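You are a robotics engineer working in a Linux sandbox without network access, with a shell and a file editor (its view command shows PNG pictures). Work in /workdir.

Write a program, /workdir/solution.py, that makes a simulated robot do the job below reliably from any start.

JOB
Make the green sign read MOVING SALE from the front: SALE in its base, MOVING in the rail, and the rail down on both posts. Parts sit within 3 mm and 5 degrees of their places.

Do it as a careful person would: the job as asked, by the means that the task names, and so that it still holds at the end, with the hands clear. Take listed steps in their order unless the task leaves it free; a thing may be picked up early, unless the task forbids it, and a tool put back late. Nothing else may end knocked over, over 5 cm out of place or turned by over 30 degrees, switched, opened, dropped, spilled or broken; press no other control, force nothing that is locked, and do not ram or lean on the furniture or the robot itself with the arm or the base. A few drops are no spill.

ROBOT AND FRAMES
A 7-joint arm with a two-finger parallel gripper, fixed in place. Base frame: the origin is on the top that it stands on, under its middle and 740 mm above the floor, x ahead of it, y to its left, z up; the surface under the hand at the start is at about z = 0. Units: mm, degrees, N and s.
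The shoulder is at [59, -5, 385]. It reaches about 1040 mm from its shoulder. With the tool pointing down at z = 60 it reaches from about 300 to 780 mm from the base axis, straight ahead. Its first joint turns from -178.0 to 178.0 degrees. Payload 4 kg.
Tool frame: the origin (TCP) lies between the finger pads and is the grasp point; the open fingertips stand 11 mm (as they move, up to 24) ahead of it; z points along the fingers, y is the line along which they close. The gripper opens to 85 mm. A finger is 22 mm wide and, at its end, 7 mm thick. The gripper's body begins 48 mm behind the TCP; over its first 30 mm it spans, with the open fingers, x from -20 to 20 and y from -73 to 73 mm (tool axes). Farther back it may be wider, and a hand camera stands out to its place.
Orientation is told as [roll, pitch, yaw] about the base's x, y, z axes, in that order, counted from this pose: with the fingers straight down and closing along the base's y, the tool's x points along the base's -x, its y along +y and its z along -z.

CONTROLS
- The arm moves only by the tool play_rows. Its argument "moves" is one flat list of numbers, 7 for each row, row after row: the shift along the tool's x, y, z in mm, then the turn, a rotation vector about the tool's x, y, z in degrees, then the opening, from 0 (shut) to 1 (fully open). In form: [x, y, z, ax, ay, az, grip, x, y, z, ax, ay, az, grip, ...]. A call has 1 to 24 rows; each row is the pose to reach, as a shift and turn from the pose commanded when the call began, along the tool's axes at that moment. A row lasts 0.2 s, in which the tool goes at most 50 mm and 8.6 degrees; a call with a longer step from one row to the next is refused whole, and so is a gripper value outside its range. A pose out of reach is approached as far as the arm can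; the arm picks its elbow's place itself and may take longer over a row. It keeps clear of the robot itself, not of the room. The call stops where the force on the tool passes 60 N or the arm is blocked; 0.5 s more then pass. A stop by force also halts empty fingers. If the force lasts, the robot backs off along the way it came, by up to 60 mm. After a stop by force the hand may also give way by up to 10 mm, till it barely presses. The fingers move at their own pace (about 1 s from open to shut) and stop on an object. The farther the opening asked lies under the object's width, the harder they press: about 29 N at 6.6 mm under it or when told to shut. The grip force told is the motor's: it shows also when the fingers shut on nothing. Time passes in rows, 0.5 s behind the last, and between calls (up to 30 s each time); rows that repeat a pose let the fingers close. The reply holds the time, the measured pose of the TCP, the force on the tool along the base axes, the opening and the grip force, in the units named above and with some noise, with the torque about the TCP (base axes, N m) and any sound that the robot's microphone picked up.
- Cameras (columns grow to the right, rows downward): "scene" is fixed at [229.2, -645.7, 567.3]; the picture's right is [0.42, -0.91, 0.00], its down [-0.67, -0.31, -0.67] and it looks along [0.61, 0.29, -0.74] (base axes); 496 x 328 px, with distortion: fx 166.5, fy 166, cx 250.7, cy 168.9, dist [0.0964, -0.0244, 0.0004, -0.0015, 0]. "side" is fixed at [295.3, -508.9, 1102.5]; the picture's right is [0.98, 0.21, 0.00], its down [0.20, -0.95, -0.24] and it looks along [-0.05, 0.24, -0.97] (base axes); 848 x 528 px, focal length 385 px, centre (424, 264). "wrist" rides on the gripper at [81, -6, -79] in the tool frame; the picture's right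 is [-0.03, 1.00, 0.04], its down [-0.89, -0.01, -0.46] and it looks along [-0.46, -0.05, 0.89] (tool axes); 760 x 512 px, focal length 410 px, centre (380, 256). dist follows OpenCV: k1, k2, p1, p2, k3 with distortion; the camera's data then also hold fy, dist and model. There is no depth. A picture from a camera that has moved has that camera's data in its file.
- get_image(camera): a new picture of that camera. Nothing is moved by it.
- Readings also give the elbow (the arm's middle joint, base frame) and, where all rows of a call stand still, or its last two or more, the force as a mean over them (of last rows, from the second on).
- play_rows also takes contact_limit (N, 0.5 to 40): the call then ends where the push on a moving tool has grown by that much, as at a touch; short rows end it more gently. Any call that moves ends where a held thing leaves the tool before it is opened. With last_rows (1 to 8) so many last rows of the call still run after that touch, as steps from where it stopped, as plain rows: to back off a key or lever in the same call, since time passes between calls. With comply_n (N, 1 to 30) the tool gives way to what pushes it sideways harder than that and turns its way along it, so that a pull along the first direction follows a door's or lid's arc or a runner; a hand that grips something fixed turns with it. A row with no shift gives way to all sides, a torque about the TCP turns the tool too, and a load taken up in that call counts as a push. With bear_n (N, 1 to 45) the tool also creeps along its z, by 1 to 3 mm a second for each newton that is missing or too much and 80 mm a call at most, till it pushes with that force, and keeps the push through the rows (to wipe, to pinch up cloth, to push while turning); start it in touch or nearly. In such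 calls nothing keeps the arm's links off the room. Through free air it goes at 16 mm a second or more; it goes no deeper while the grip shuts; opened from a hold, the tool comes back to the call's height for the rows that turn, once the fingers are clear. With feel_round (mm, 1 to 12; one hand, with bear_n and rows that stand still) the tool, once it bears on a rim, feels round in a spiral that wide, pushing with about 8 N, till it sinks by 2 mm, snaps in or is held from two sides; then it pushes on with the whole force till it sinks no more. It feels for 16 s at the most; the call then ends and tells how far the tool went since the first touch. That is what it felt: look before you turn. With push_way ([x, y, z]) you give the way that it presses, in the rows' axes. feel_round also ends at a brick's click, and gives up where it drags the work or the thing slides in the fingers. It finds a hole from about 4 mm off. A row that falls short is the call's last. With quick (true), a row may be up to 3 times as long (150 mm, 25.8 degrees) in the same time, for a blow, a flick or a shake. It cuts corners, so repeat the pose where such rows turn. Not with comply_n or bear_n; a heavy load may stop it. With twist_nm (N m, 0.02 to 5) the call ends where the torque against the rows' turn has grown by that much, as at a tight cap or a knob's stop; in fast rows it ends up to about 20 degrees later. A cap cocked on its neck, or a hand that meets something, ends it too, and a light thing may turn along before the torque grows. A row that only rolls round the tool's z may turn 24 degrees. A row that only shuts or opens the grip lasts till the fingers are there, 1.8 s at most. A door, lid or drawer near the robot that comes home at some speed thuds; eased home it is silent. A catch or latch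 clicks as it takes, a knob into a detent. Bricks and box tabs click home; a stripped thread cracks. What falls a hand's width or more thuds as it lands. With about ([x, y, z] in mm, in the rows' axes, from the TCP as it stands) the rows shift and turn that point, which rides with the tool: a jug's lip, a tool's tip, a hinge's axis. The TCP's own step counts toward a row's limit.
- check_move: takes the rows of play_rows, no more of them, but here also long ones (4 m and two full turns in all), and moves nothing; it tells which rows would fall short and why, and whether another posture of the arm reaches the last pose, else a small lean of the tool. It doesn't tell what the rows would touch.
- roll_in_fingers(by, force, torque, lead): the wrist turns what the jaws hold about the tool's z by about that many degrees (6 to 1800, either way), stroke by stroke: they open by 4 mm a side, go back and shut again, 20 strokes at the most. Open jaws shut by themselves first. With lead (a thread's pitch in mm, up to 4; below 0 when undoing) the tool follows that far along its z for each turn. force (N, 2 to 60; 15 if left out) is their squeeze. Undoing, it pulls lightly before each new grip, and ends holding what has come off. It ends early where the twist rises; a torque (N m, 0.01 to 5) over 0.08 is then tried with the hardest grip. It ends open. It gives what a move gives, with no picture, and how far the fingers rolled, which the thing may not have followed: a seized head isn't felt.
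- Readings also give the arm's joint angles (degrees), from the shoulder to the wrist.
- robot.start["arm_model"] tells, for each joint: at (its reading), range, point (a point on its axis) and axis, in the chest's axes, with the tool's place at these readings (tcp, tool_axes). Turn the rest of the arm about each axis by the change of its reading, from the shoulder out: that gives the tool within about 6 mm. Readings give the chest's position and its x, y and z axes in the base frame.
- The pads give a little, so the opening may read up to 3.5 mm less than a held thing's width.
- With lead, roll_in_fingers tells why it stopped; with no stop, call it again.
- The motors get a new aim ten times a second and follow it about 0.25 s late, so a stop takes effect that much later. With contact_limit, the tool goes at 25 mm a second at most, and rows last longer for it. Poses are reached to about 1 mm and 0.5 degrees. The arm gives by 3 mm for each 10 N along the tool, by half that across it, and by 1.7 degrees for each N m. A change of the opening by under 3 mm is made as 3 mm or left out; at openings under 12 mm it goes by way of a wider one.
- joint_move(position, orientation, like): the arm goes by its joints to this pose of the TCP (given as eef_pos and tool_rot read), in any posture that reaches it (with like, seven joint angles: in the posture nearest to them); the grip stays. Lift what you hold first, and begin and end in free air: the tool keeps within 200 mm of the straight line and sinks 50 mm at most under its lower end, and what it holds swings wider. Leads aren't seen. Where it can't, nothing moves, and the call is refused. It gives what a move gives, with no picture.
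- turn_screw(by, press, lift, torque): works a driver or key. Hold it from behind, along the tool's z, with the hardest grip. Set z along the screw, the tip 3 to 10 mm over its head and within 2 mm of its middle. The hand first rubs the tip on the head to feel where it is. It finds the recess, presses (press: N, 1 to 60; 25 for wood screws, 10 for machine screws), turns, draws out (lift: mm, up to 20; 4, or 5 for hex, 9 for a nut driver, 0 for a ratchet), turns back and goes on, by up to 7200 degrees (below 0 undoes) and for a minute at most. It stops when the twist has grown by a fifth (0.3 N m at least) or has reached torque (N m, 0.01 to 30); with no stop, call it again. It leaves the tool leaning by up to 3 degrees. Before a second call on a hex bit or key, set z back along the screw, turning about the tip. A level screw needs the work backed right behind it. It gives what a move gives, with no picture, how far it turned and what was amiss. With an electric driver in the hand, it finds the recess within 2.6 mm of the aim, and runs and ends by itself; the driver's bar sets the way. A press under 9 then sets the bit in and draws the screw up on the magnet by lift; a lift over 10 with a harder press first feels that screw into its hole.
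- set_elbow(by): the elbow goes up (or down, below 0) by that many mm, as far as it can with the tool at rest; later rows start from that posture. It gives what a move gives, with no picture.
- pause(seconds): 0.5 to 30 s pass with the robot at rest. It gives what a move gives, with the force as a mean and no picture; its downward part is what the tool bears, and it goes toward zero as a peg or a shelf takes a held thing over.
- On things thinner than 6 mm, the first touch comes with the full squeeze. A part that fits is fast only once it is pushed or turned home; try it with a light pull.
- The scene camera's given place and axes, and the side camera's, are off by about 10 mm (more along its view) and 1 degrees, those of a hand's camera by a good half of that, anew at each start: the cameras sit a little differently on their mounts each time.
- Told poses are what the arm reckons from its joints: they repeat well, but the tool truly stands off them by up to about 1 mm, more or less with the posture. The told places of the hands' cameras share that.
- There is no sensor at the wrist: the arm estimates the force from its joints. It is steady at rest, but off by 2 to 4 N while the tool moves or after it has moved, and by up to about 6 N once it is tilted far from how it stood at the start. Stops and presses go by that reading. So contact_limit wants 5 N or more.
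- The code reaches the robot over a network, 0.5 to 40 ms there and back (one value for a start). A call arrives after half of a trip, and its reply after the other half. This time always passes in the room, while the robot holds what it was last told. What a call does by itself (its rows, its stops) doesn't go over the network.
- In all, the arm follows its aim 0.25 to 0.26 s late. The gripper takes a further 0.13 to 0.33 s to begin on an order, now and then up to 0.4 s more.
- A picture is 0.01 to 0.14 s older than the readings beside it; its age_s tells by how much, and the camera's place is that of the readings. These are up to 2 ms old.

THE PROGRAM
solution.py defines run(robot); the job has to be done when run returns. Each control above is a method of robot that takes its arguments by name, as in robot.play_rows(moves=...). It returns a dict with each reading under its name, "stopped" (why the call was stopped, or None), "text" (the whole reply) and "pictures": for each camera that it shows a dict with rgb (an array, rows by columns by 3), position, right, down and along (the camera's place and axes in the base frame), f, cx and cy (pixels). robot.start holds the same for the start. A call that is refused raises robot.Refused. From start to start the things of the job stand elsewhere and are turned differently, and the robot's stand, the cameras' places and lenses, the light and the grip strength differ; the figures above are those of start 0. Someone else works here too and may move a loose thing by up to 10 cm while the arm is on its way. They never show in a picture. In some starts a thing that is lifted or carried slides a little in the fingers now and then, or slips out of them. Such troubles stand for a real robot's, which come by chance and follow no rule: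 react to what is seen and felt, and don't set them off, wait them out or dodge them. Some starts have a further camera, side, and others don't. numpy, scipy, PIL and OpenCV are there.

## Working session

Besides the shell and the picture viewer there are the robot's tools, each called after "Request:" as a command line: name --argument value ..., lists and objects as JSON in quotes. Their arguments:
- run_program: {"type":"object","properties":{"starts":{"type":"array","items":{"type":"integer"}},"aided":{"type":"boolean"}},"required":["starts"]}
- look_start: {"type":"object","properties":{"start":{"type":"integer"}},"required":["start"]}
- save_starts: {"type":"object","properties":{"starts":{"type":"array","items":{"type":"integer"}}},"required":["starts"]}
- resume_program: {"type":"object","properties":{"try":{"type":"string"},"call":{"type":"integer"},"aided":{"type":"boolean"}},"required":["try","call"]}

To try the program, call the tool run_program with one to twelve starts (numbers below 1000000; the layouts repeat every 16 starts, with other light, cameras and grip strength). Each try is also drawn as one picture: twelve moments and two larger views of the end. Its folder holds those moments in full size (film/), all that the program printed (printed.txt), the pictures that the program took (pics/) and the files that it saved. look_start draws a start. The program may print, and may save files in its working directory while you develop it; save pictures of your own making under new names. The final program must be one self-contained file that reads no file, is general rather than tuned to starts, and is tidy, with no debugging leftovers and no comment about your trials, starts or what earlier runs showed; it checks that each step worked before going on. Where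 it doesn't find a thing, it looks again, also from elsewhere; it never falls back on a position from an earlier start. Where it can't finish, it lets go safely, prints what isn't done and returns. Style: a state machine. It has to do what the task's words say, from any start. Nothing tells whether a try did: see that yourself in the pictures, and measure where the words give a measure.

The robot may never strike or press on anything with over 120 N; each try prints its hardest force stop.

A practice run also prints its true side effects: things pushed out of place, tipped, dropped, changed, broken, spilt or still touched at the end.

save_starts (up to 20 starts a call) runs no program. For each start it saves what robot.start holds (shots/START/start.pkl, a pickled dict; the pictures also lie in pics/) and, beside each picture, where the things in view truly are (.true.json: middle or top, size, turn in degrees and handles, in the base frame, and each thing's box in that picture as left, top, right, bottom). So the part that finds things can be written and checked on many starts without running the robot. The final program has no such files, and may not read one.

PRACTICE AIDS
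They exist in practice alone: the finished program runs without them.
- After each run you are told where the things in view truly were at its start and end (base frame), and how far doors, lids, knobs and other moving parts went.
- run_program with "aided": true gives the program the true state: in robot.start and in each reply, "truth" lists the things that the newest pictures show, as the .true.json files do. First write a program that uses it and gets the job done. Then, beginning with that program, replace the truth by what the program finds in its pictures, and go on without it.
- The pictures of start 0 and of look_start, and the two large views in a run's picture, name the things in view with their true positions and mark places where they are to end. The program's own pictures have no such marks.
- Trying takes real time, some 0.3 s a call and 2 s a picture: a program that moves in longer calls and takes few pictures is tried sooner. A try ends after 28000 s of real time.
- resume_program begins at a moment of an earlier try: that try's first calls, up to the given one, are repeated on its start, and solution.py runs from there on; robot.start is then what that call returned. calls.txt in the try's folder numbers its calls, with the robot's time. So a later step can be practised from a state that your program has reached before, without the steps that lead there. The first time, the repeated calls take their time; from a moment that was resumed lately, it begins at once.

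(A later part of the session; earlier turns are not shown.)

```bash
cd /workdir && cat build.sh && wc -l src/*.py && cat src/a_head.py src/b_arm.py
```

```text
#!/bin/bash
cd /workdir
if [ "$1" = final ]; then cat src/*.py | grep -v '#dbg' | python3 -c "import sys,re; sys.stdout.write(re.sub(r'\n{4,}','\n\n\n',sys.stdin.read()))" > solution.py; else cat src/*.py $1 dev/snap.py dev/rec.py > solution.py; fi
python3 -m py_compile solution.py; rm -rf __pycache__; wc -l solution.py
   95 src/a_head.py
  144 src/b_arm.py
  187 src/c_shapes.py
  311 src/d_vision.py
   76 src/e_letters.py
  102 src/e_search.py
  328 src/f_scene.py
  527 src/g_job.py
 1770 total
"""Assemble the green sign so that it reads MOVING SALE from the front."""
import itertools
from collections import Counter, namedtuple
from enum import Enum
from functools import cached_property, partial

import cv2
import numpy as np
from scipy.optimize import linear_sum_assignment
from scipy.spatial.transform import Rotation

# ---------------------------------------------------------------- poses
# A pose is a 4 x 4 matrix, in mm.

X, Y, Z = np.eye(3)


def shift(x=0.0, y=0.0, z=0.0):
    pose = np.eye(4)
    pose[:3, 3] = x, y, z
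    return pose


def turn(rotvec):
    """The pose that turns by a rotation vector in degrees."""
    pose = np.eye(4)
    pose[:3, :3] = cv2.Rodrigues(np.radians(np.asarray(rotvec, float)))[0]
    return pose


def many_poses(shifts, rotvecs):
    poses = np.tile(np.eye(4), (len(shifts), 1, 1))
    poses[:, :3, 3], poses[:, :3, :3] = shifts, Rotation.from_rotvec(rotvecs, degrees=True).as_matrix()
    return poses


def turn_of(pose):
    return Rotation.from_matrix(pose[:3, :3]).as_rotvec(degrees=True)


def inv(pose):
    return np.linalg.inv(pose)


def apply(pose, points):
    return np.asarray(points, float) @ pose[:3, :3].T + pose[:3, 3]


def flat_pose(x, y, z, yaw):
    return shift(x, y, z) @ turn(Z * yaw)


def heading(vector):
    return np.degrees(np.arctan2(vector[1], vector[0]))


def norm(vectors):
    return np.linalg.norm(vectors, axis=-1)


def unit(vectors):
    return vectors / np.maximum(norm(vectors), 1e-9)[..., None]


def angle_between(a, b):
    return np.degrees(np.arccos(np.clip(unit(a) @ unit(b), -1.0, 1.0)))


def difference(a, b):
    """How far two poses lie apart, in mm and in degrees."""
    return norm(a[:3, 3] - b[:3, 3]), norm(turn_of(inv(a) @ b))


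def between(start, goal, count):
    """So many poses on the straight way from one pose to another, the goal included."""
    way = inv(start) @ goal
    return [start @ shift(*way[:3, 3] * part) @ turn(turn_of(way) * part) for part in np.arange(1, count + 1) / count]


def first(items):
    return items[0]


def grid(*axes):
    return np.array(list(itertools.product(*axes)), float)


DOWN = turn(Y * 180.0)
HALF_TURN = turn(Z * 180.0)


class Trouble(Exception):
    """A step did not go as it should."""


# ---------------------------------------------------------------- the arm

FULL_GAP = 85.0
LEAST_SPAN = 265.0


class Arm:
    """Moves the tool to poses of the base frame and keeps the newest readings."""

    def __init__(self, robot):
        self.robot = robot
        self.reading = robot.start
        self.aim = self.pose
        self.opening = FULL_GAP
        model = robot.start["arm_model"]
        base, shoulder, elbow, wrist = np.array(model["point"])[[0, 1, 3, 5]]
        self.shoulder = np.array([base[0], base[1], shoulder[2]]) + robot.start["chest position"]
        self.upper, self.fore, self.hand = norm(np.array([elbow - shoulder, wrist - elbow, model["tcp"] - wrist]))

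    @property
    def pose(self):
        pose = shift(*self.reading["eef_pos"])
        pose[:3, :3] = Rotation.from_euler("xyz", self.reading["tool_rot"], degrees=True).as_matrix()
        return pose @ DOWN

    @property
    def time(self):
        return self.reading["time_s"]

    @property
    def gap(self):
        return self.reading["finger_gap"]

    @property
    def force(self):
        return np.array(self.reading["force"])

    @property
    def spin(self):
        return self.last_joint(self.aim, self.reading["joint angles"][6])

    def polar(self, pose):
        """A tool pose as bearing and radius of the wrist, height of the tool, two leans and a spin."""
        wrist = pose[:3, 3] - self.hand * pose[:3, 2] - self.shoulder
        bearing = heading(wrist)
        local = turn(-Z * bearing) @ pose
        lean = unit(np.cross(-Z, local[:3, 2])) * angle_between(-Z, local[:3, 2])
        spin = heading((turn(-lean) @ local)[:3, 0])
        return np.array([bearing, norm(wrist[:2]), pose[2, 3], lean[0], lean[1], spin])

    def from_polar(self, polar):
        """The tool pose for such values, drawn in or out to where the arm reaches."""
        bearing, radius, height, lean_x, lean_y, spin = polar
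        pose = turn(Z * bearing) @ turn([lean_x, lean_y, 0.0]) @ turn(Z * (spin + 180.0)) @ DOWN
        rise = height - self.hand * pose[2, 2] - self.shoulder[2]
        spans = np.array([LEAST_SPAN, self.upper + self.fore - 14.0])
        radius = np.clip(radius, *np.sqrt(np.maximum(spans ** 2 - rise ** 2, 1.0)))
        pose[:3, 3] = self.shoulder + apply(turn(Z * bearing), X * radius) + self.hand * pose[:3, 2]
        pose[2, 3] = height
        return pose

    def joints(self, pose):
        """The joint angles for a pose with the elbow straight up, or None beyond the arm's length."""
        wrist = pose[:3, 3] - self.hand * pose[:3, 2] - self.shoulder
        span = norm(wrist)
        if not self.upper - self.fore < span < self.upper + self.fore:
            return None
        elbow = np.arccos((span ** 2 - self.upper ** 2 - self.fore ** 2) / (2.0 * self.upper * self.fore))
        lift = np.arccos(wrist[2] / span) - np.arcsin(self.fore * np.sin(elbow) / span)
        bearing, lift, elbow = heading(wrist), np.degrees(lift), np.degrees(elbow)
        rest = turn(-Y * (lift + elbow)) @ turn(-Z * bearing) @ pose @ HALF_TURN
        bend = angle_between(rest[:3, 2], Z)
        return np.array([bearing, lift, 0.0, elbow, -heading(rest[:, 2]), bend, -heading([-rest[2, 0], rest[2, 1]])])

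    def last_joint(self, pose, near=0.0):
        """The last joint's angle for a pose, counted within half a turn of another angle."""
        return near + (self.joints(self.from_polar(self.polar(pose)))[6] - near + 180.0) % 360.0 - 180.0

    def spun(self, pose, angle):
        """The pose, turned about the tool's z till the last joint stands at an angle."""
        return pose @ turn(Z * (self.last_joint(pose) - angle))

    def strain(self, pose):
        """Zero for a pose well within the joints' ranges, more near their ends, infinite beyond."""
        joints = self.joints(pose)
        if joints is None:
            return np.inf
        bearing, _, _, elbow, roll, bend, spin = np.abs(joints)
        if bearing > 125.0 or not 15.0 < elbow < 142.0 or bend > 112.0 or spin > 174.0 or roll > 110.0:
            return np.inf
        excess = [(35.0 - elbow) / 15.0, (elbow - 125.0) / 10.0, (18.0 - bend) / 10.0, (spin - 150.0) / 20.0]
        return float(np.sum(np.maximum(excess, 0.0) ** 2))

    def strain_along(self, poses):
        """The mean strain of a short way; infinite if the last joint would have to pass its end."""
        strain = np.mean([self.strain(pose) for pose in poses])
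        return strain if strain < np.inf and np.ptp([self.joints(pose)[6] for pose in poses]) < 120.0 else np.inf

    def play(self, poses, opening=None, **options):
        """Play one row for each pose. False if the arm was stopped on the way."""
        self.opening = self.opening if opening is None else opening
        for index in range(0, len(poses), 24):
            batch = poses[index:index + 24]
            steps = [inv(self.aim) @ pose for pose in batch]
            rows = [[*step[:3, 3], *turn_of(step), self.opening / FULL_GAP] for step in steps]
            self.reading = self.robot.play_rows(moves=np.ravel(rows).tolist(), **options)
            self.aim = batch[-1]
            if self.reading["stopped"] or difference(self.aim, self.pose)[0] > 12.0:
                self.aim = self.pose
                return False
        return True

    def line(self, goal, step=40.0, settle=0, **options):
        """Go straight to a pose, by at most `step` mm a row. False if the arm was stopped on the way."""
        distance, angle = difference(self.aim, goal)
        count = int(max(distance / step, angle / min(8.0, step))) + 1
        return self.play(between(self.aim, goal, count) + [goal] * settle, **options)

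    def arc(self, goal, count):
        """So many poses on the way round the first joint, the goal included; the last joint turns evenly."""
        polars = np.linspace(self.polar(self.aim), self.polar(goal), count + 1)
        spins = np.linspace(self.spin, self.last_joint(goal), count + 1)
        return [self.spun(self.from_polar(polar), spin) for polar, spin in zip(polars[1:], spins[1:])]

    def swing(self, goal):
        """Go round the first joint to a pose, with the elbow up. False if the arm was stopped on the way."""
        bearing, spin = self.polar(goal)[0] - self.polar(self.aim)[0], self.last_joint(goal) - self.spin
        return all(map(self.hop, self.arc(goal, int(max(abs(bearing) / 60.0, abs(spin) / 120.0)) + 1)))

    def hop(self, goal):
        """One stretch of a swing: by the joints, or by rows where that is refused."""
        angles = Rotation.from_matrix((goal @ DOWN)[:3, :3]).as_euler("xyz", degrees=True)
        try:
            self.reading = self.robot.joint_move(position=goal[:3, 3].tolist(), orientation=angles.tolist(),
                                                 like=self.joints(goal).tolist())
        except self.robot.Refused:
            return all(map(self.line, self.arc(goal, 6)))
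        self.aim = self.pose if self.reading["stopped"] else goal
        return not self.reading["stopped"]

    def set_fingers(self, opening):
        return self.play([self.aim] * 3, opening)
```

```bash
cd /workdir && cat src/f_scene.py
```

```text
# ---------------------------------------------------------------- the workplace

STAND = np.array([[(-110, -138, 62), (128, 232, 104)], [(-105, -105, 0), (105, 105, 62)],
                  [(5, -55, 100), (115, 55, 450)], [(-110, 120, 100), (-15, 220, 1200)]], float)

# The hand keeps out of this zone behind the sign, where the table may end at a wall.
BACKDROP = np.array([[(-1500, 410, 0), (1500, 1500, 1500)]], float)

# How far a fit may shift (mm) and turn (degrees) a part along its own axes.
ON_TABLE = (15.0, 15.0, 0.6, 0.05, 0.05, 8.0)
IN_PLACE = (2.0, 2.0, 0.4, 0.05, 0.05, 1.5)
IN_FINGERS = (2.0, 2.0, 0.15, 0.3, 0.1, 0.3)
ANY_WAY = (2.0, 2.0, 2.0, 3.0, 3.0, 3.0)


class Tile(Body):
    """A letter tile. It stands in a holder's slot, or has a pose of its own while it is held or lies about.

    An astray tile is not known to be at its pose, and has to be looked for.
    """

    def __init__(self, scale):
        self.letter = self.holder = self.slot = None
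        self.backwards = self.astray = False
        super().__init__(tile_shape(), np.eye(4), scale)

    @property
    def pose(self):
        return self.holder.seat(self.slot) @ turn(Z * 180.0 * self.backwards) if self.holder else self.own_pose

    @pose.setter
    def pose(self, pose):
        self.own_pose = pose

    def put(self, holder, slot, backwards=False):
        self.holder, self.slot, self.backwards, self.astray = holder, slot, backwards, False
        holder.tiles[slot] = self

    def go_astray(self):
        self.own_pose = self.pose
        if self.holder:
            self.holder.tiles[self.slot] = None
        self.holder, self.slot, self.astray = None, None, True


class Workplace:
    """The robot among the parts: what stands where, and how to move and look without touching it."""

    def __init__(self, robot):
        self.arm = Arm(robot)
        self.eye = Eye(self.arm)
        self.stand = Body(Shape(), np.eye(4))
        self.stand.shape.boxes = STAND
        self.base = self.rail = None
        self.racks, self.tiles = [], []
        self.table, self.scale = 0.0, 0.97
        self.load = self.grip = None
        self.overviews = itertools.count()

    def holders(self):
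        return [body for body in (self.base, self.rail, *self.racks) if body]

    def bodies(self, without=None):
        loose = [tile for tile in self.tiles if tile is self.load or not (tile.holder or tile.astray)]
        return [body for body in (self.stand, *self.holders(), *loose) if body is not without]

    def obstacles(self, without=None):
        """The table, the backdrop and all bodies but one, by default the load, as a list of (pose, boxes)."""
        solids = [(np.eye(4), np.array([[(-2000, -2000, self.table - 50), (2000, 2000, self.table)]]))]
        if self.base:
            away = 180.0 * (apply(inv(self.base.pose), self.arm.shoulder)[1] > 0)
            solids += [(self.base.pose @ turn(Z * (away + slant)), BACKDROP) for slant in (-8.0, 8.0)]
        return solids + [(body.pose, body.boxes()) for body in self.bodies(without or self.load)]

    def hand(self, pose):
        """The hand and its load at a tool pose, as a list of (pose, boxes)."""
        solids = [(pose, hand_boxes(self.arm.gap))]
        return solids + [(pose @ self.grip, self.load.boxes())] if self.load else solids

    def clear_between(self, start, goal, margin):
        return all(self.arm.strain(pose) < np.inf and clearance(self.hand(pose), self.obstacles()) > margin
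                   for pose in between(start, goal, 8))

    def aloft(self, pose):
        """The pose, raised till the hand and its load are well over all parts, and leaning less if the arm needs that."""
        tops = [self.table + PIN_TOP] + [body.pose[2, 3] + body.boxes()[:, 1, 2].max()
                                         for body in self.holders() if body is not self.load]
        for share in (1.0, 0.8, 0.6, 0.3, 0.0):
            polar = self.arm.polar(pose) * [1.0, 1.0, 1.0, share, share, 1.0]
            polar[2] += max(0.0, max(tops) + 35.0 - lowest(self.hand(self.arm.from_polar(polar))))
            spin = self.arm.last_joint(self.arm.from_polar(polar), self.arm.last_joint(pose))
            raised = self.arm.spun(self.arm.from_polar(polar), np.clip(spin, -168.0, 168.0))
            if self.arm.strain(raised) < np.inf:
                break
        return raised

    def resting(self, part, pose):
        """The pose, lowered or raised till the part touches the table."""
        return shift(z=self.table - lowest([(pose, part.boxes())])) @ pose

    def rail_place(self):
        return self.base.pose @ shift(z=POST_SHOULDER * self.scale)

    def insist(self, arrived):
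        if not arrived:
            raise Trouble(f"the arm did not arrive ({self.arm.reading['stopped'] or 'out of reach'})")

    def move(self, goal, **options):
        self.insist(self.arm.line(goal, **options))

    def rise(self):
        if difference(self.arm.aim, self.aloft(self.arm.aim))[0] > 5.0:
            self.move(self.aloft(self.arm.aim))

    def travel(self, goal):
        """Go to a pose: straight if it is near and the way is free, else over all parts."""
        arm = self.arm
        distance, angle = difference(arm.aim, goal)
        same_way = abs(arm.last_joint(goal) - arm.spin) < 60.0
        if not (distance < 160.0 and angle < 30.0 and same_way and self.clear_between(arm.aim, goal, 8.0)):
            self.rise()
            self.insist(arm.swing(self.aloft(goal)))
        self.move(goal, settle=1)

    def look(self):
        view = self.eye.look()
        if self.load:
            self.load.pose = view.tool @ self.grip
        return view

    def viewpoint(self, points, stations):
        """The easiest tool pose that shows the points from one of the camera places; earlier places are preferred."""
        arm, lens = self.arm, View(self.eye, self.arm.robot.start["pictures"]["wrist"], FULL_GAP)
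        bearing, spin_now = heading(points.mean(axis=0) - arm.shoulder), arm.spin
        options = []
        for lean_x, lean_y, spin in grid([-30, -15, 0, 15, 30], np.arange(-60, 31, 15), np.arange(-160, 161, 20)):
            attitude = arm.from_polar([bearing, 0.0, 0.0, lean_x, lean_y, spin])
            for rank, station in enumerate(stations):
                lens.tool = shift(*station - (attitude @ self.eye.mount)[:3, 3]) @ attitude
                off_centre = np.abs(lens.project(points) / lens.centre - 1.0).max()
                if off_centre < 0.93:
                    effort = np.hypot(lean_x, lean_y) / 40.0 + abs(spin - spin_now) / 150.0 + arm.strain(lens.tool)
                    options.append((0.7 * rank + effort + off_centre, lens.tool))
        for cost, lens.tool in sorted(options, key=first):
            if (cost < np.inf and lens.shows(points, margin=5.0).all()
                    and clearance(self.hand(lens.tool), self.obstacles()) > 25.0):
                return lens.tool
        return None

    def look_at(self, points, stations):
        """A view of the points from one of the camera places, or None if the arm reaches none."""
        pose = self.viewpoint(points, stations)
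        if pose is None:
            return None
        self.travel(pose)
        return self.look()

    def overview(self):
        """Views from high up that cover the table, from other places each time."""
        arm, views, offset = self.arm, [], 16.0 * np.sin(2.0 * next(self.overviews))
        side = -1.0 if arm.polar(arm.aim)[0] < 0 else 1.0
        slant = angle_between(self.eye.mount[:3, 2], Z)
        for bearing, pitch in ((72, 7), (24, 7), (-24, 7), (-72, 7), (-48, -17), (48, -17)):
            self.travel(arm.from_polar([side * bearing + offset, 315.0, 480.0, 0.0, -slant - pitch, 0.0]))
            views.append(self.look())
        return views

    def find_sign(self, views):
        paint, found = PaintMap(views, "green", self.table + 18.0), []
        for shape in (base_shape(), rail_shape()):
            _, x, y, yaw = paint.best_rectangle(shape.size[0] * self.scale, shape.size[1] * self.scale)
            found.append(Body(shape, flat_pose(x, y, self.table, yaw), self.scale))
            paint.erase(found[-1], 15.0)
        return found

    def find_racks(self, views):
        """The racks, each with a tile of unknown letter in every slot."""
        paint, racks = PaintMap(views, "wood", self.table + 14.0), []
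        for _ in range(8):
            sizes = {count: paint.best_rectangle(count * RACK_CELL[0] * self.scale, RACK_CELL[1] * self.scale)
                     for count in (2, 3)}
            count = max(sizes, key=lambda count: sizes[count][0] * np.sqrt(count))
            _, x, y, yaw = sizes[count]
            rack = Body(rack_shape(count), flat_pose(x, y, self.table, yaw), self.scale)
            for slot in range(count):
                Tile(self.scale).put(rack, slot)
            paint.erase(rack, 12.0)
            q = fit(rack, views, self.bodies() + racks, ON_TABLE, (14, 8, 4))
            note('  rack', count, q, sizes[count])  #dbg
            if q > 0.5:
                racks.append(rack)
            if sum(len(rack.tiles) for rack in racks) == len(LETTERS):
                return racks
        raise Trouble("the racks were not found")

    def refit(self, body, views):
        """Correct a body's pose a little, and tell how well it then agrees with the views."""
        before, fits = body.pose, []
        for outline in ((), (8, 4)):
            body.pose = before
            fits.append((fit(body, views, self.bodies(), IN_PLACE, outline), body.pose))
        quality, body.pose = max(fits, key=first)
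        note('  refit', body.shape.size[0], '%.2f %.2f' % (fits[0][0], fits[1][0]), (inv(before) @ body.pose)[:3, 3], turn_of(inv(before) @ body.pose))  #dbg
        return quality

    def confirm(self, body, view=None):
        if self.refit(body, [view or self.look()]) < 0.45:
            raise Trouble("a part is no longer where it was")

    def raised_rail_poses(self, views):
        """Where the rail may lie on other things: by the views, give or take a slot, or on the posts, even askew."""
        found = Search(views, self.bodies(self.rail), self.table, self.scale).rail_near(self.rail)
        pin, span = (PIN_TOP - POST_SHOULDER) * self.scale, 2.0 * POST_X * self.scale
        return ([found @ shift(x) for x in slot_row(3, SLOT_PITCH * self.scale)]
                + [self.rail_place() @ shift(z=(left + right) / 2.0) @ turn(Y * heading([span, left - right]))
                   for left, right in grid([0.0, pin], [0.0, pin])])

    def relocate(self, body, views):
        """Find a holder anew: where it was, where the views show its paint or, if it is the rail, on other things."""
        paint, before = PaintMap(views, body.shape.paint, self.table + 16.0), body.pose
        for other in (self.base, *self.racks):
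            if other is not body:
                paint.erase(other, 10.0)
        _, x, y, yaw = paint.best_rectangle(*np.multiply(body.shape.size[:2], self.scale))
        yaw += 180.0 * (turn(Z * yaw)[:3, 0] @ before[:3, 0] < 0)
        guesses = [(flat_pose(*before[:2, 3], self.table, heading(before[:, 0])), ON_TABLE),
                   (flat_pose(x, y, self.table, yaw), ON_TABLE)]
        if body is self.rail:
            guesses += [(pose, ANY_WAY) for pose in self.raised_rail_poses(views)]
        fits = []
        for body.pose, spreads in guesses:
            quality = fit(body, views, self.bodies(), spreads, (14, 8, 4) if spreads is ON_TABLE else ())
            doubt = difference(before, body.pose)[0] / 600.0 if body in self.racks else 0.05 * (spreads is ANY_WAY)
            fits.append((quality - doubt, quality, body.pose))
        _, quality, body.pose = max(fits, key=first)
        note('  relocate', body.shape.size[0], np.array([f[1] for f in fits]), difference(before, body.pose))  #dbg
        if quality < 0.58:
            body.pose = before
            raise Trouble("a part was not found again")

    def count_tiles(self, views):
        """Any tile that the views should show in its slot, and do not, has to be looked for."""
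        for tile in self.tiles:
            traces = [Trace(view, tile, self.bodies(), False).find_edges(3) for view in views]
            in_sight = sum(len(trace.pixels) for trace in traces) > 60
            if not tile.holder or (in_sight and agreement(traces, 1.3) < 0.58):
                note('  astray', tile.letter, bool(tile.holder), agreement(traces, 1.3))  #dbg
                tile.go_astray()

    def look_round(self, spot, radius):
        """Views from four sides of a level, round patch."""
        ring, views = np.array([turn(Z * angle)[:3, 0] for angle in range(0, 360, 45)]), []
        for angle in heading(spot) + np.arange(45.0, 360.0, 90.0):
            stations = [spot + apply(turn(Z * (angle + aside)), [out, 0.0, 170.0 + 1.3 * radius + up])
                        for out, up in ((120, 0), (80, 0), (40, 40)) for aside in (0, 25, -25)]
            views.append(self.look_at(spot + radius * ring, stations))
        return [view for view in views if view]

    def likely_spots(self, spot):
        """Where to look closely for a tile: at a spot, then at what looks like a tile round it, then all over the table."""
        yield spot
        patches = apply(self.base.pose, grid([-450, -150, 150, 450], [-200, 160], [0]))
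        for x, y, _ in sorted([spot, *patches], key=lambda patch: norm(patch - spot)):
            middle = np.array([x, y, self.table + 15.0])
            search = Search(self.look_round(middle, 100.0), self.bodies(), self.table, self.scale)
            for score, pose in search.tiles_round(middle, 280.0)[:3]:
                note('  wide', score, pose[:3, 3])  #dbg
                if score > 15.0:
                    yield (pose @ tile_middle(self.scale))[:3, 3]

    def locate(self, tile):
        """Find where and how an astray tile lies."""
        for spot in self.likely_spots((tile.pose @ tile_middle(self.scale))[:3, 3]):
            views = self.look_round(spot, 50.0)
            for score, pose in Search(views, self.bodies(), self.table, self.scale).tiles_round(spot, 70.0):
                found = Body(tile.shape, pose, self.scale)
                q = fit(found, views, self.bodies(), ANY_WAY, edges=(3, 2, 2))
                note('  close', len(views), score, q, found.pose[:3, 3], found.pose[2, :3])  #dbg
                if score * q > 24.0:
                    self.record(tile, found.pose, views)
                    return
        raise Trouble(f"the letter {tile.letter} was not found")

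    def record(self, tile, pose, views):
        """Take over a tile's found pose: its front is where the ink is, and it may lie level or stand in a slot.

        If it bears another letter, the tile that was looked for stays astray, and is next sought where that one was.
        """
        def ink(side):
            faces = [face_ink(view, side, self.scale, self.bodies()) for view in views]
            return sum(np.sum((red - 0.04) * seen) for red, seen in faces)

        pose = max((pose, pose @ HALF_TURN), key=ink)
        scores = np.max([read_face(view, pose, self.scale, self.bodies()) for view in views], axis=0)
        note('  letter', tile.letter, LETTERS[scores.argmax()], scores.max(), scores[self.tiles.index(tile)])  #dbg
        if scores.max() > max(0.8, scores[self.tiles.index(tile)] + 0.08):
            sought, tile = tile, self.tiles[scores.argmax()]
            tile.go_astray()
            sought.pose = tile.pose
        up, middle = pose[2, :3], tile_middle(self.scale)
        level = pose @ middle @ turn(np.degrees(np.cross(np.round(up), up))) @ inv(middle)
        if angle_between(np.round(up), up) < 4.0 and difference(level, self.resting(tile, level))[0] < 4.0:
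            pose = self.resting(tile, level)
        tile.pose, tile.astray = pose, False
        for holder in self.holders():
            for slot, backwards in itertools.product(range(len(holder.tiles)), (False, True)):
                distance, angle = difference(pose, holder.seat(slot) @ turn(Z * 180.0 * backwards))
                if distance < 3.0 and angle < 5.0 and not holder.tiles[slot]:
                    tile.put(holder, slot, backwards)

    def over_table(self, points):
        """Whether the points lie in the rectangle, square to the sign, that the things on the table span."""
        back = inv(self.base.pose)
        feet = [apply(body.pose, grid(*body.boxes()[0].T)) for body in self.holders()] + [[self.arm.shoulder]]
        feet, points = apply(back, np.concatenate(feet))[:, :2], apply(back, points)[:, :2]
        return bool(np.all((points > feet.min(axis=0)) & (points < feet.max(axis=0))))

    def free_spots(self, part):
        """Bare places of the table, with x pointing away from the robot: roomy, handy and near the part first."""
        spots, obstacles = [], self.obstacles(part)[1:]
        for bearing, radius in grid(np.arange(-100, 101, 5), np.arange(330, 651, 40)):
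            spot = flat_pose(*self.arm.shoulder[:2], self.table, bearing) @ shift(radius)
            room = clearance([(spot, np.zeros((1, 2, 3)))], obstacles)
            if room > 55.0 and self.over_table([spot[:3, 3]]):
                spots.append((abs(radius - 480.0) / 4.0 + difference(spot, part.pose)[0] / 20.0 - min(room, 150.0), spot))
        return [spot for _, spot in sorted(spots, key=first)]
```

```bash
cd /workdir && sed -n 1,290p src/g_job.py
```

```text
# ---------------------------------------------------------------- handling parts

HOVER = 75.0
PALM = 48.0
MOST_LEAN = 61.0
FEEL_STEPS = [(0, 0), (0, 0), (2, 0), (-2, 0), (0, 1.6), (0, -1.6), (4, 0), (-4, 0),
              (2, 1.6), (-2, 1.6), (2, -1.6), (-2, -1.6)]

# How a tile can rest on a free spot, the most useful way first: upright, lying across the arm, upside down.
RESTS = [[turn(Z * yaw) for yaw in range(0, 360, 30)],
         [turn(X * tilt) @ turn(Z * roll) for tilt in (-90, 90) for roll in range(0, 360, 90)],
         [turn(Z * yaw) @ DOWN for yaw in (-90, 90)]]

# A tool pose in a part's frame, the part's width there, and how awkward it is.
Grasp = namedtuple("Grasp", "pose width cost")


def note(*a): pass  #dbg


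def opening_for(width):
    return min(width + 15.0, FULL_GAP)


def backed(tool, distance):
    """The tool, drawn back as steeply upwards as it can go without moving across its fingers."""
    return shift(*distance * unit(Z - tool[2, 1] * tool[:3, 1])) @ tool


def on_fingertips(width, lean):
    """The leaning tool pose whose fingertips reach down to z = 0, with their middle over the origin."""
    return shift(z=11.0 * abs(np.sin(np.radians(lean)))) @ DOWN @ turn(Y * lean) @ shift(z=-fingertip(width))


def top_grasps(scale, most_lean=45):
    """Grasps of a tile by its faces, from above, which leave room for its neighbours."""
    pivot = shift(z=TILE_SIZE[2] * scale - 12.0)
    return [Grasp(pivot @ turn(Z * side) @ DOWN @ turn(Y * lean) @ shift(z=-7.0), TILE_SIZE[1] * scale, (lean / 20.0) ** 2)
            for side, lean in grid([0, 180], np.arange(-most_lean, most_lean + 1, 5))]


def all_tile_grasps(scale):
    """Grasps of a tile from all round: by its faces, across its width, across its length and across its tenon."""
    (width, thick, height), (tenon_width, _, tenon) = np.multiply([TILE_SIZE, TENON_SIZE], scale)
    grasps = [Grasp(tile_middle(scale) @ turn(Z * side) @ turn(Y * lean) @ shift(z=-fingertip(thick) - short), thick, short / 6.0)
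              for side, lean, short in grid([0, 180], np.arange(0, 360, 5), [0, 12])]
    middle = (height - tenon) / 2.0
    spans = [(shift(z=middle + off) @ turn(Y * 90.0), width, 3.0 + abs(off) / 12.0) for off in range(-20, 31, 10)]
    spans += [(shift(off, 0.0, middle), height + tenon, 5.0 + abs(off) / 12.0) for off in (-16, -8, 0, 8, 16)]
    spans += [(shift(z=-tenon - 2.0) @ turn(Y * 90.0), tenon_width, 7.0)]
    for place, across, cost in spans:
        for face, side, lean, depth in grid([-90, 90], [0, 180], range(-85, 86, 10), [6.0, thick - 2.0, 20.0]):
            pose = place @ turn(X * face) @ turn(Z * side) @ shift(z=thick / 2.0 - depth) @ on_fingertips(across, lean)
            grasps.append(Grasp(pose, across, cost + (10.0 / depth) ** 2))
    return grasps


def bare_rail_grasps(scale):
    """Grasps of the empty rail at or near its middle."""
    width = RAIL_SIZE[1] * scale
    return [Grasp(shift(x, 0.0, 5.0) @ turn(Z * side) @ on_fingertips(width, lean), width, (lean / 20.0) ** 2 + (x / 30.0) ** 2)
            for side, lean, x in grid([0, 180], np.arange(-45, 46, 5), np.arange(-90, 91, 30))]


def full_rail_grasps(scale):
    """Grasps of the filled rail's middle: the fingers straddle the tiles, and the palm is just over them."""
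    height = (RAIL_SIZE[2] + TILE_SIZE[2]) * scale + 1.0 - PALM
    return [Grasp(shift(z=height) @ turn(Z * side) @ DOWN, RAIL_SIZE[1] * scale, 0.0) for side in (0, 180)]


def guiding_grasps(scale):
    """Places of the fingers deep round the two middle tiles of the filled rail."""
    return [Grasp(shift(0.0, y, 24.0) @ grasp.pose, TILE_SIZE[1] * scale, 0.0)
            for grasp in full_rail_grasps(scale) for y in (0.0, -3.0, 3.0)]


class Handling(Workplace):
    """Picking parts up and putting them down."""

    def __init__(self, robot):
        super().__init__(robot)
        self.grasp = self.origin = None

    def best_grasp(self, grasps, poses, obstacles):
        """The easiest grasp that is within reach and free at all these poses of the part, or None."""
        best, least = None, np.inf
        fingers = np.reshape([grasp.pose[:3, 2] for grasp in grasps], (-1, 3))
        leans = np.degrees(np.arccos(np.clip(-fingers @ np.array(poses)[:, 2, :3].T, -1.0, 1.0))).max(axis=1)
        options = [(grasp.cost + (lean / 30.0) ** 2, grasp) for grasp, lean in zip(grasps, leans) if lean < MOST_LEAN]
        for cost, grasp in sorted(options, key=first):
            if cost > least:
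                break
            ways = [[backed(pose @ grasp.pose, distance) for distance in (0.0, 25.0, HOVER)] for pose in poses]
            cost += sum(map(self.arm.strain_along, ways))
            if cost < least:
                hand = hand_boxes(opening_for(grasp.width))
                room = min(clearance([(tool, hand) for tool in way], obstacles) for way in ways)
                cost += max(0.0, 8.0 - room) / 4.0
                shut = [(pose @ grasp.pose, hand_boxes(grasp.width + 4.0)) for pose in poses]
                if cost < least and room > 0.5 and clearance(shut, obstacles) > 0.5:
                    best, least = grasp._replace(cost=cost), cost
        return best

    def plan_parking(self, tile, grasps, seat):
        """One of the grasps, and a place on the table from which the tile can be taken on towards its seat."""
        obstacles, spots = self.obstacles(tile), self.free_spots(tile)[:36:3]
        for rank, rests in enumerate(RESTS):
            next_grasps = all_tile_grasps(self.scale) if rank else top_grasps(self.scale)
            for spot in spots:
                goals = [self.resting(tile, spot @ rest) for rest in RESTS[rank - 1]] if rank else [seat]
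                plans = []
                for place in (self.resting(tile, spot @ rest) for rest in rests):
                    grasp = self.best_grasp(grasps, [place], obstacles)
                    onward = [self.best_grasp(next_grasps, [place, goal], obstacles) for goal in goals if grasp]
                    plans += [(grasp.cost + step.cost, grasp, place) for step in onward if step]
                if plans:
                    return min(plans, key=first)[1:]
        raise Trouble(f"the letter {tile.letter} is out of reach")

    def holds(self):
        return self.arm.opening == 0.0 and abs(self.arm.gap - self.grasp.width) < 4.0

    def reach_round(self, part, grasp):
        """Go down to a part from over it, till the open fingers are round it."""
        self.arm.set_fingers(opening_for(grasp.width))
        self.move(backed(part.pose @ grasp.pose, 38.0))
        self.move(part.pose @ grasp.pose, step=5.0, contact_limit=9.0)

    def pick(self, part, grasp):
        """Shut the fingers on a part, see how it sits in them and lift it a little."""
        arm, self.grasp, self.origin = self.arm, grasp, part.pose
        self.reach_round(part, grasp)
        arm.set_fingers(0.0)
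        if not self.holds():
            raise Trouble("the fingers missed the part")
        view = self.look()
        q = fit(part, [view], self.bodies(), IN_FINGERS, edges=(10, 6, 4, 3), margin=0.0)
        self.load, self.grip = part, inv(view.tool) @ part.pose
        note('  picked %.2f' % q, (inv(self.origin) @ part.pose)[:3, 3], turn_of(inv(self.origin) @ part.pose), 'y', round(self.grip[1, 3], 2), self.arm.gap)  #dbg
        self.move(shift(z=15.0) @ arm.aim, step=5.0)

    def measure_load(self, view):
        """Find out whether the load has slid or turned in the fingers, and by how much."""
        self.load.pose = shift(z=-12.0) @ view.tool @ self.grip
        edges = Trace(view, self.load, (), False, 0.0).edges
        self.load.pose = view.tool @ self.grip
        across = np.abs(edges["along"] @ self.grip[1, :3]) > 0.7
        if across.all() or not across.any():
            return
        weights = 15.0 / np.where(across, across.sum(), (~across).sum())
        down, pads = view.tool[2, :3] * [-1.0, 0.0, -1.0], shift(z=fingertip(view.gap) - 12.0)
        steps = grid(np.arange(-14.0, 26.0, 0.5), np.arange(-3.0, 3.1, 0.5), np.arange(-9.0, 9.1, 0.75))
        grips = pads @ many_poses(steps[:, :2] @ [down, np.cross(Y, down)], steps[:, 2:] * Y) @ inv(pads) @ self.grip
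        distance = np.median(norm(apply(self.load.pose, edges["point"] * self.scale) - view.pose[:3, 3]))
        support, seen = view.edge_support(edges, self.scale, view.tool @ grips, blurred(view.edge_field, 0.4 * view.focal / distance))
        scores = np.where(seen, support, 0.5) @ weights - np.abs(steps) @ [0.06, 0.5, 0.2] - 3.0 * steps.any(axis=1)
        self.grip = grips[np.argmax(scores)]
        self.load.pose = view.tool @ self.grip
        note('  load', steps[np.argmax(scores)], self.arm.gap)  #dbg

    def carry_over(self, place):
        """Take the load over a place; the view from there."""
        self.travel(shift(z=HOVER) @ place @ inv(self.grip))
        view = self.look()
        self.measure_load(view)
        return view

    def lower_into(self, place, depth):
        """Lower the load to its place, which it enters by `depth`; where it lands on a rim, try beside that."""
        arm = self.arm
        for x, y in FEEL_STEPS:
            home = place @ shift(x, y) @ inv(self.grip)
            self.move(shift(z=depth + 6.0) @ home, step=20.0, settle=1)
            arm.line(shift(z=-2.5) @ home, step=2.5, contact_limit=16.0)
            note('  lower', x, y, (inv(place) @ arm.pose @ self.grip)[:3, 3], place[:3, :3].T @ arm.force, bool(arm.reading['stopped']))  #dbg
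            if not self.holds():
                raise Trouble("the part has left the fingers")
            if (arm.pose @ self.grip)[2, 3] - place[2, 3] < depth / 2.0:
                return
            if self.load is not self.rail:
                self.move(shift(z=HOVER) @ home, step=15.0)
                self.measure_load(self.look())
        raise Trouble("the part does not go in")

    def set_down(self, place):
        """Lower the load over a place till the table bears it, and let go."""
        home = place @ inv(self.grip)
        self.move(shift(z=min(30.0, (self.arm.aim - home)[2, 3])) @ home, step=20.0, settle=1)
        self.arm.line(shift(z=-10.0) @ home, step=2.5, contact_limit=9.0)
        note('  set down', (self.arm.pose - home)[:3, 3], self.arm.force, bool(self.arm.reading['stopped']))  #dbg
        self.let_go()

    def let_go(self):
        """Open the fingers and back off."""
        arm = self.arm
        if self.load:
            self.load.pose, self.load = arm.pose @ self.grip, None
        arm.set_fingers(arm.opening or opening_for(max(arm.gap, self.grasp.width)))
        self.move(arm.from_polar(arm.polar(backed(arm.aim, HOVER))), step=25.0)
        arm.set_fingers(FULL_GAP)

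    def rail_way(self, rail, start, goal, grasp, height):
        """Tool poses that lift a rail to a height and take it over the goal, or None if that way is not free."""
        ends = [start] + [shift(z=height - pose[2, 3]) @ pose for pose in (start, goal)]
        obstacles = self.obstacles(self.rail)[1:]

        def room(pose):
            return clearance([(pose, rail.boxes()), (pose @ grasp.pose, hand_boxes(grasp.width))], obstacles)

        margin = min(6.0, room(start) - 1.0)
        for pose in between(*ends[:2], 6) + between(*ends[1:], 12):
            if self.arm.strain(pose @ grasp.pose) == np.inf or room(pose) < margin:
                return None
        return [pose @ grasp.pose for pose in ends[1:]]


# ---------------------------------------------------------------- the job

State = Enum("State", "SURVEY FIND_FRONT READ_LETTERS CHOOSE FIND_TILE FETCH_TILE PARK_TILE SEAT_TILE "
                      "SHIFT_RAIL FREE_RAIL FETCH_RAIL SEAT_RAIL INSPECT RECOVER GIVE_UP DONE")

# The seconds that may be spent on one letter or on the rail, and how many more a step that goes wrong counts for.
PATIENCE, SETBACK = 3600.0, 250.0
PATIENCE = 2400.0  #dbg


class Job(Handling):
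    """The state machine. Each state has a method of its name that returns the next state."""

    def __init__(self, robot):
        super().__init__(robot)
        self.views = []
        self.tile = self.place = None

    def run(self):
        state, spent = State.SURVEY, Counter()
        while state is not State.DONE:
            stage, began = len(self.open_tiles()), self.arm.time
            if spent[stage] > PATIENCE:
                state = State.GIVE_UP
            note(state.name, began)  #dbg
            try:
                state = getattr(self, state.name.lower())()
            except (Trouble, self.arm.robot.Refused) as trouble:
                print(f"{state.name}: {trouble}")
                note('TROUBLE', trouble)  #dbg
                spent[stage] += SETBACK
                state = State.DONE if state is State.GIVE_UP else State.RECOVER
            spent[stage] += self.arm.time - began

    def survey(self):
        """Find the base, the rail and the racks, and calibrate the camera on them."""
        self.views, self.racks, self.tiles = self.overview(), [], []
        find_white(self.views)
        find_fingers(self.views)
        sign = self.find_sign(self.views)
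        if not calibrate(self.views, sign, [self.stand, *sign]) > 0.6:
            raise Trouble("the sign's base and rail were not found")
        self.base, self.rail = sign
        self.scale, self.table = self.base.scale, self.base.pose[2, 3]
        self.racks = self.find_racks(self.views)
        return State.FIND_FRONT

    def find_front(self):
        """The front is the long side of the base that bears print."""
        stations = [(0, -150, 260), (0, -120, 250), (60, -120, 250), (-60, -120, 250), (0, -100, 240)]
        views = [self.look_at(apply(side, grid([-70, 0, 70], [-50], [15])), apply(side, stations))
                 for side in (self.base.pose, self.base.pose @ HALF_TURN)]
        q = calibrate(self.views + [view for view in views if view], self.holders(), self.bodies())
        self.scale, self.table = self.base.scale, self.base.pose[2, 3]
        sides = [self.base.pose, self.base.pose @ HALF_TURN]
        shares = np.nan_to_num([printed_share(view, side, self.scale, self.bodies()) if view else np.nan
                                for view, side in zip(views, sides)], nan=0.2)
        note('front', q, shares, self.scale, self.table, self.eye.mount[:3, 3], self.views[0].focal)  #dbg
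        if abs(shares[0] - shares[1]) < 0.1:
            raise Trouble("the sign's front was not made out")
        self.base.pose = sides[int(np.argmax(shares))]
        if self.rail.pose[:3, 0] @ self.base.pose[:3, 0] < 0:
            self.rail.pose = self.rail.pose @ HALF_TURN
        return State.READ_LETTERS

    def read_faces(self, holder, backwards):
        """Look at a holder from its front or back; for each tile with a letter there, its likeness to LETTERS."""
        side, half = holder.pose @ turn(Z * 180.0 * backwards), holder.shape.slots[-1] + 23.0
        stations = np.array([(0, -115, 225), (0, -85, 220), (70, -100, 220), (-70, -100, 220), (130, -80, 200),
                             (-130, -80, 200), (0, -150, 300), (0, -110, 300)]) * max(1.0, half / 140.0)
        corners = grid(np.linspace(-half, half, 7), [-6], holder.shape.size[2] + np.array([3, 58]))
        view = self.look_at(apply(side, corners), apply(side, stations))
        if view is None:
            return {}
```

```bash
cd /workdir && sed -n 291,530p src/g_job.py
```

```text
        self.confirm(holder, view)
        scores = {tile: read_face(view, holder.seat(tile.slot) @ turn(Z * 180.0 * backwards), self.scale, self.bodies())
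                  for tile in filter(None, holder.tiles)}
        note('  read', [(LETTERS[s.argmax()], round(float(s.max()), 2)) for s in scores.values()])  #dbg
        return {tile: score for tile, score in scores.items() if score.any()}

    def read_letters(self):
        """Find each tile's letter and the way that it faces. A last one that cannot be read has the letter left over."""
        tiles, scores = [tile for rack in self.racks for tile in rack.tiles], {}
        for toward in (1.0, -1.0):
            for rack in sorted(self.racks, key=lambda rack: toward * heading(rack.pose[:3, 3])):
                if not all(tile in scores for tile in rack.tiles):
                    backwards = toward * rack.pose[:3, 1] @ self.base.pose[:3, 1] > 0
                    for tile, score in self.read_faces(rack, backwards).items():
                        scores[tile], tile.backwards = score, backwards
        if len(scores) < len(tiles) - 1:
            raise Trouble("the letters could not be read")
        rows = [scores.get(tile, np.zeros(len(LETTERS))) for tile in tiles]
        for tile, column in zip(tiles, linear_sum_assignment(rows, maximize=True)[1]):
            tile.letter, tile.scale = LETTERS[column], self.scale
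            if tile not in scores:
                tile.go_astray()
        self.tiles = sorted(tiles, key=lambda tile: LETTERS.index(tile.letter))
        return State.CHOOSE

    def home_of(self, tile):
        """The holder and the slot where a tile belongs."""
        holder, word = (self.base, BASE_WORD) if tile.letter in BASE_WORD else (self.rail, RAIL_WORD)
        return holder, word.index(tile.letter)

    def seat_of(self, tile):
        holder, slot = self.home_of(tile)
        return holder.seat(slot)

    def open_tiles(self):
        return [tile for tile in self.tiles if tile.backwards or (tile.holder, tile.slot) != self.home_of(tile)]

    def rail_is_up(self):
        return difference(self.rail.pose, self.rail_place())[0] < 3.0

    def plan_rail_lift(self, pose):
        """Grasp and way that take the filled rail from a pose to over the posts, or None."""
        full = Body(self.rail.shape, pose, self.scale)
        full.tiles = self.tiles[len(BASE_WORD):]
        grasp = self.best_grasp(full_rail_grasps(self.scale), [pose, self.rail_place()], self.obstacles(self.rail))
        way = grasp and self.rail_way(full, pose, self.rail_place(), grasp, self.table + PIN_TOP * self.scale + 25.0)
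        return way and (grasp, way)

    def suits_filling(self, pose):
        """Whether the rail, lying at a pose, can take all its tiles and then be lifted onto the posts."""
        seats = map(Body(self.rail.shape, pose, self.scale).seat, range(len(RAIL_WORD)))
        grasps, obstacles = top_grasps(self.scale, 20), self.obstacles(self.rail)
        return self.plan_rail_lift(pose) and all(self.best_grasp(grasps, [seat], obstacles) for seat in seats)

    def choose(self):
        """The next step: SALE into the base, MOVING into the rail, the rail onto the posts."""
        if not self.open_tiles():
            return State.INSPECT
        tile = self.tile = max(self.open_tiles(), key=lambda tile: tile.astray)
        if tile.astray:
            return State.FIND_TILE
        if tile.letter in RAIL_WORD:
            begun = any(self.rail.tiles) or not tile.holder
            reachable = self.best_grasp(top_grasps(self.scale), [self.seat_of(tile)], self.obstacles(tile))
            if not (reachable if begun else self.suits_filling(self.rail.pose)):
                return State.SHIFT_RAIL
        return State.FETCH_TILE

    def find_tile(self):
        self.locate(self.tile)
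        return State.CHOOSE

    def fetch_tile(self):
        """Pick the tile up: for its seat if it stands upright and one grasp serves, else to be parked on the table."""
        tile, seat, obstacles = self.tile, self.seat_of(self.tile), self.obstacles(self.tile)
        grasp = tile.pose[2, 2] > 0.99 and self.best_grasp(top_grasps(self.scale), [tile.pose, seat], obstacles)
        onward = State.SEAT_TILE if grasp else State.PARK_TILE
        if not grasp:
            grasps = [self.best_grasp([grasp], [tile.pose], self.obstacles()) for grasp in all_tile_grasps(self.scale)]
            grasp, self.place = self.plan_parking(tile, list(filter(None, grasps)), seat)
            note('PARK', self.place[:3, 3], self.place[2, :3], self.arm.joints(self.place @ grasp.pose))  #dbg
        note('TILE', tile.letter, grasp.width, grasp.cost, self.arm.joints(tile.pose @ grasp.pose), 'lean', angle_between((tile.pose @ grasp.pose)[:3, 2], -Z))  #dbg
        self.travel(backed(tile.pose @ grasp.pose, HOVER))
        if tile.holder:
            self.confirm(tile.holder)
        tile.go_astray()
        self.pick(tile, grasp)
        self.move(backed(self.origin @ grasp.pose, HOVER), step=25.0)
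        return onward

    def park_tile(self):
        self.carry_over(self.place)
        self.set_down(self.place)
        return State.FIND_TILE

    def seat_tile(self):
        holder, slot = self.home_of(self.tile)
        self.confirm(holder, self.carry_over(holder.seat(slot)))
        self.lower_into(holder.seat(slot), TENON_SIZE[2] * self.scale)
        self.let_go()
        self.tile.put(holder, slot)
        self.check_seated(self.tile, self.look())
        return State.CHOOSE

    def check_seated(self, tile, view):
        """A tile whose edges are not seen in its seat has to be looked for."""
        self.confirm(tile.holder, view)
        note('  seated', agreement([Trace(view, tile, (), False).find_edges(4)], 3.0))  #dbg
        if agreement([Trace(view, tile, (), False).find_edges(4)], 3.0) < 0.5:
            tile.go_astray()

    def plan_rail_shift(self, grasps):
        """The nearest spot where the rail can be filled, with the grasp and the way there."""
        rail, toward_base = self.rail, turn_of(inv(self.rail.pose) @ self.base.pose)[2]
        steps = sorted(grid(*[np.arange(-300, 301, 20)] * 2, [0.0, toward_base, -12.0, 12.0]), key=norm)
        for lift, (x, y, yaw) in itertools.product((15.0, PIN_TOP + 25.0), steps):
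            spot = self.resting(rail, rail.pose @ flat_pose(x, y, 0.0, yaw))
            if (self.over_table(apply(spot, rail.boxes()[0]))
                    and clearance([(spot, rail.boxes())], self.obstacles(rail)[1:]) > 15.0
                    and all(self.suits_filling(spot @ shift(y=off)) for off in (-8.0, 8.0))):
                grasp = self.best_grasp(grasps, [rail.pose, spot], self.obstacles(rail))
                way = grasp and self.rail_way(rail, rail.pose, spot, grasp, self.table + lift)
                if way:
                    note('SHIFT', x, y, yaw, grasp.cost, lift)  #dbg
                    return spot, grasp, way
        raise Trouble("there is no room to fill the rail")

    def pick_rail(self, grasp):
        self.travel(backed(self.rail.pose @ grasp.pose, HOVER))
        self.confirm(self.rail)
        self.pick(self.rail, grasp)

    def shift_rail(self):
        """Lay the rail where the arm can fill it and lift it."""
        grasps = full_rail_grasps(self.scale) if any(self.rail.tiles) else bare_rail_grasps(self.scale)
        if not self.best_grasp(grasps, [self.rail.pose], self.obstacles(self.rail)):
            return State.FREE_RAIL
        spot, grasp, way = self.plan_rail_shift(grasps)
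        self.pick_rail(grasp)
        for pose in way:
            self.move(pose, step=15.0)
        self.set_down(spot)
        self.rail.pose = spot
        self.confirm(self.rail)
        return State.CHOOSE

    def free_rail(self):
        """Steer a rail that is too near the base to be gripped away from it, with the fingers loosely round two tiles."""
        arm, rail = self.arm, self.rail
        aside = (inv(self.base.pose) @ rail.pose)[1, 3]
        away = shift(*self.base.pose[:3, 1] * (np.copysign(105.0, aside) - aside))
        grasp = self.best_grasp(guiding_grasps(self.scale), [rail.pose, away @ rail.pose], self.obstacles(rail))
        if not (grasp and all(rail.tiles[2:4]) and abs(aside) < 100.0):
            raise Trouble("the rail cannot be gripped")
        self.travel(backed(rail.pose @ grasp.pose, HOVER))
        self.confirm(rail)
        self.reach_round(rail, grasp)
        arm.set_fingers(grasp.width + 4.0)
        self.move(away @ arm.aim, step=5.0, contact_limit=12.0)
        rail.pose = self.resting(rail, away @ rail.pose)
        return State.RECOVER

    def fetch_rail(self):
        """Lift the filled rail and take it over the posts, with a last look at the base before the rail hides it."""
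        plan = self.plan_rail_lift(self.rail.pose)
        if not plan:
            return State.SHIFT_RAIL
        grasp, (lifted, over) = plan
        beside = min(between(lifted, over, 20), key=lambda tool: abs(abs((inv(over) @ tool)[1, 3]) - 80.0))
        self.pick_rail(grasp)
        self.move(lifted, step=30.0)
        if abs((inv(over) @ beside)[1, 3]) > 50.0:
            self.move(beside, step=20.0, settle=1)
            self.confirm(self.base)
        self.move(over, step=20.0)
        return State.SEAT_RAIL

    def seat_rail(self):
        self.lower_into(self.rail_place(), (PIN_TOP - POST_SHOULDER) * self.scale + 12.0)
        self.let_go()
        self.rail.pose = self.rail_place()
        return State.INSPECT

    def inspect(self):
        """Read both words from the front, and look closely at any letter that does not show as it should."""
        for holder in (self.base, self.rail):
            scores = self.read_faces(holder, False)
            for tile in list(holder.tiles):
                if tile not in scores or LETTERS[scores[tile].argmax()] != tile.letter:
                    tile.go_astray()
                    self.locate(tile)
        if self.open_tiles():
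            return State.CHOOSE
        if not self.rail_is_up():
            return State.FETCH_RAIL
        self.rise()
        print("The sign reads MOVING SALE.")
        return State.DONE

    def recover(self):
        """Free the hand or keep a tile that it holds, and see anew where everything stands."""
        arm, part = self.arm, self.load
        if part and not self.holds():
            part.pose, self.load = self.resting(part, arm.pose @ self.grip), None
        elif part and part is self.rail:
            self.move(shift(z=15.0) @ arm.aim, step=10.0)
            self.move(shift(z=(arm.aim @ self.grip - self.origin)[2, 3]) @ self.origin @ inv(self.grip), step=15.0)
            self.set_down(self.origin)
        if self.load not in self.tiles and arm.opening < FULL_GAP:
            self.let_go()
        if not self.tiles:
            return State.SURVEY
        self.rise()
        views = self.overview()
        for holder in self.holders():
            self.relocate(holder, views)
        self.count_tiles(views)
        if self.load:
            grasp = self.grasp._replace(pose=inv(self.grip))
            _, self.place = self.plan_parking(part, [grasp], self.seat_of(part))
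            return State.PARK_TILE
        return State.CHOOSE

    def give_up(self):
        """Say what is left to do, set any load down on what is under it, and back off."""
        left = [f"letter {tile.letter}" for tile in self.open_tiles()] if self.tiles else ["all letters"]
        left += [] if self.rail and self.rail_is_up() else ["the rail on the posts"]
        print("Not done:", ", ".join(left) or "the last check")
        if self.load and self.holds():
            self.arm.line(shift(z=self.table - self.arm.aim[2, 3]) @ self.arm.aim, step=5.0, contact_limit=12.0)
        self.let_go()
        self.rise()
        return State.DONE


def run(robot):
    Job(robot).run()
```

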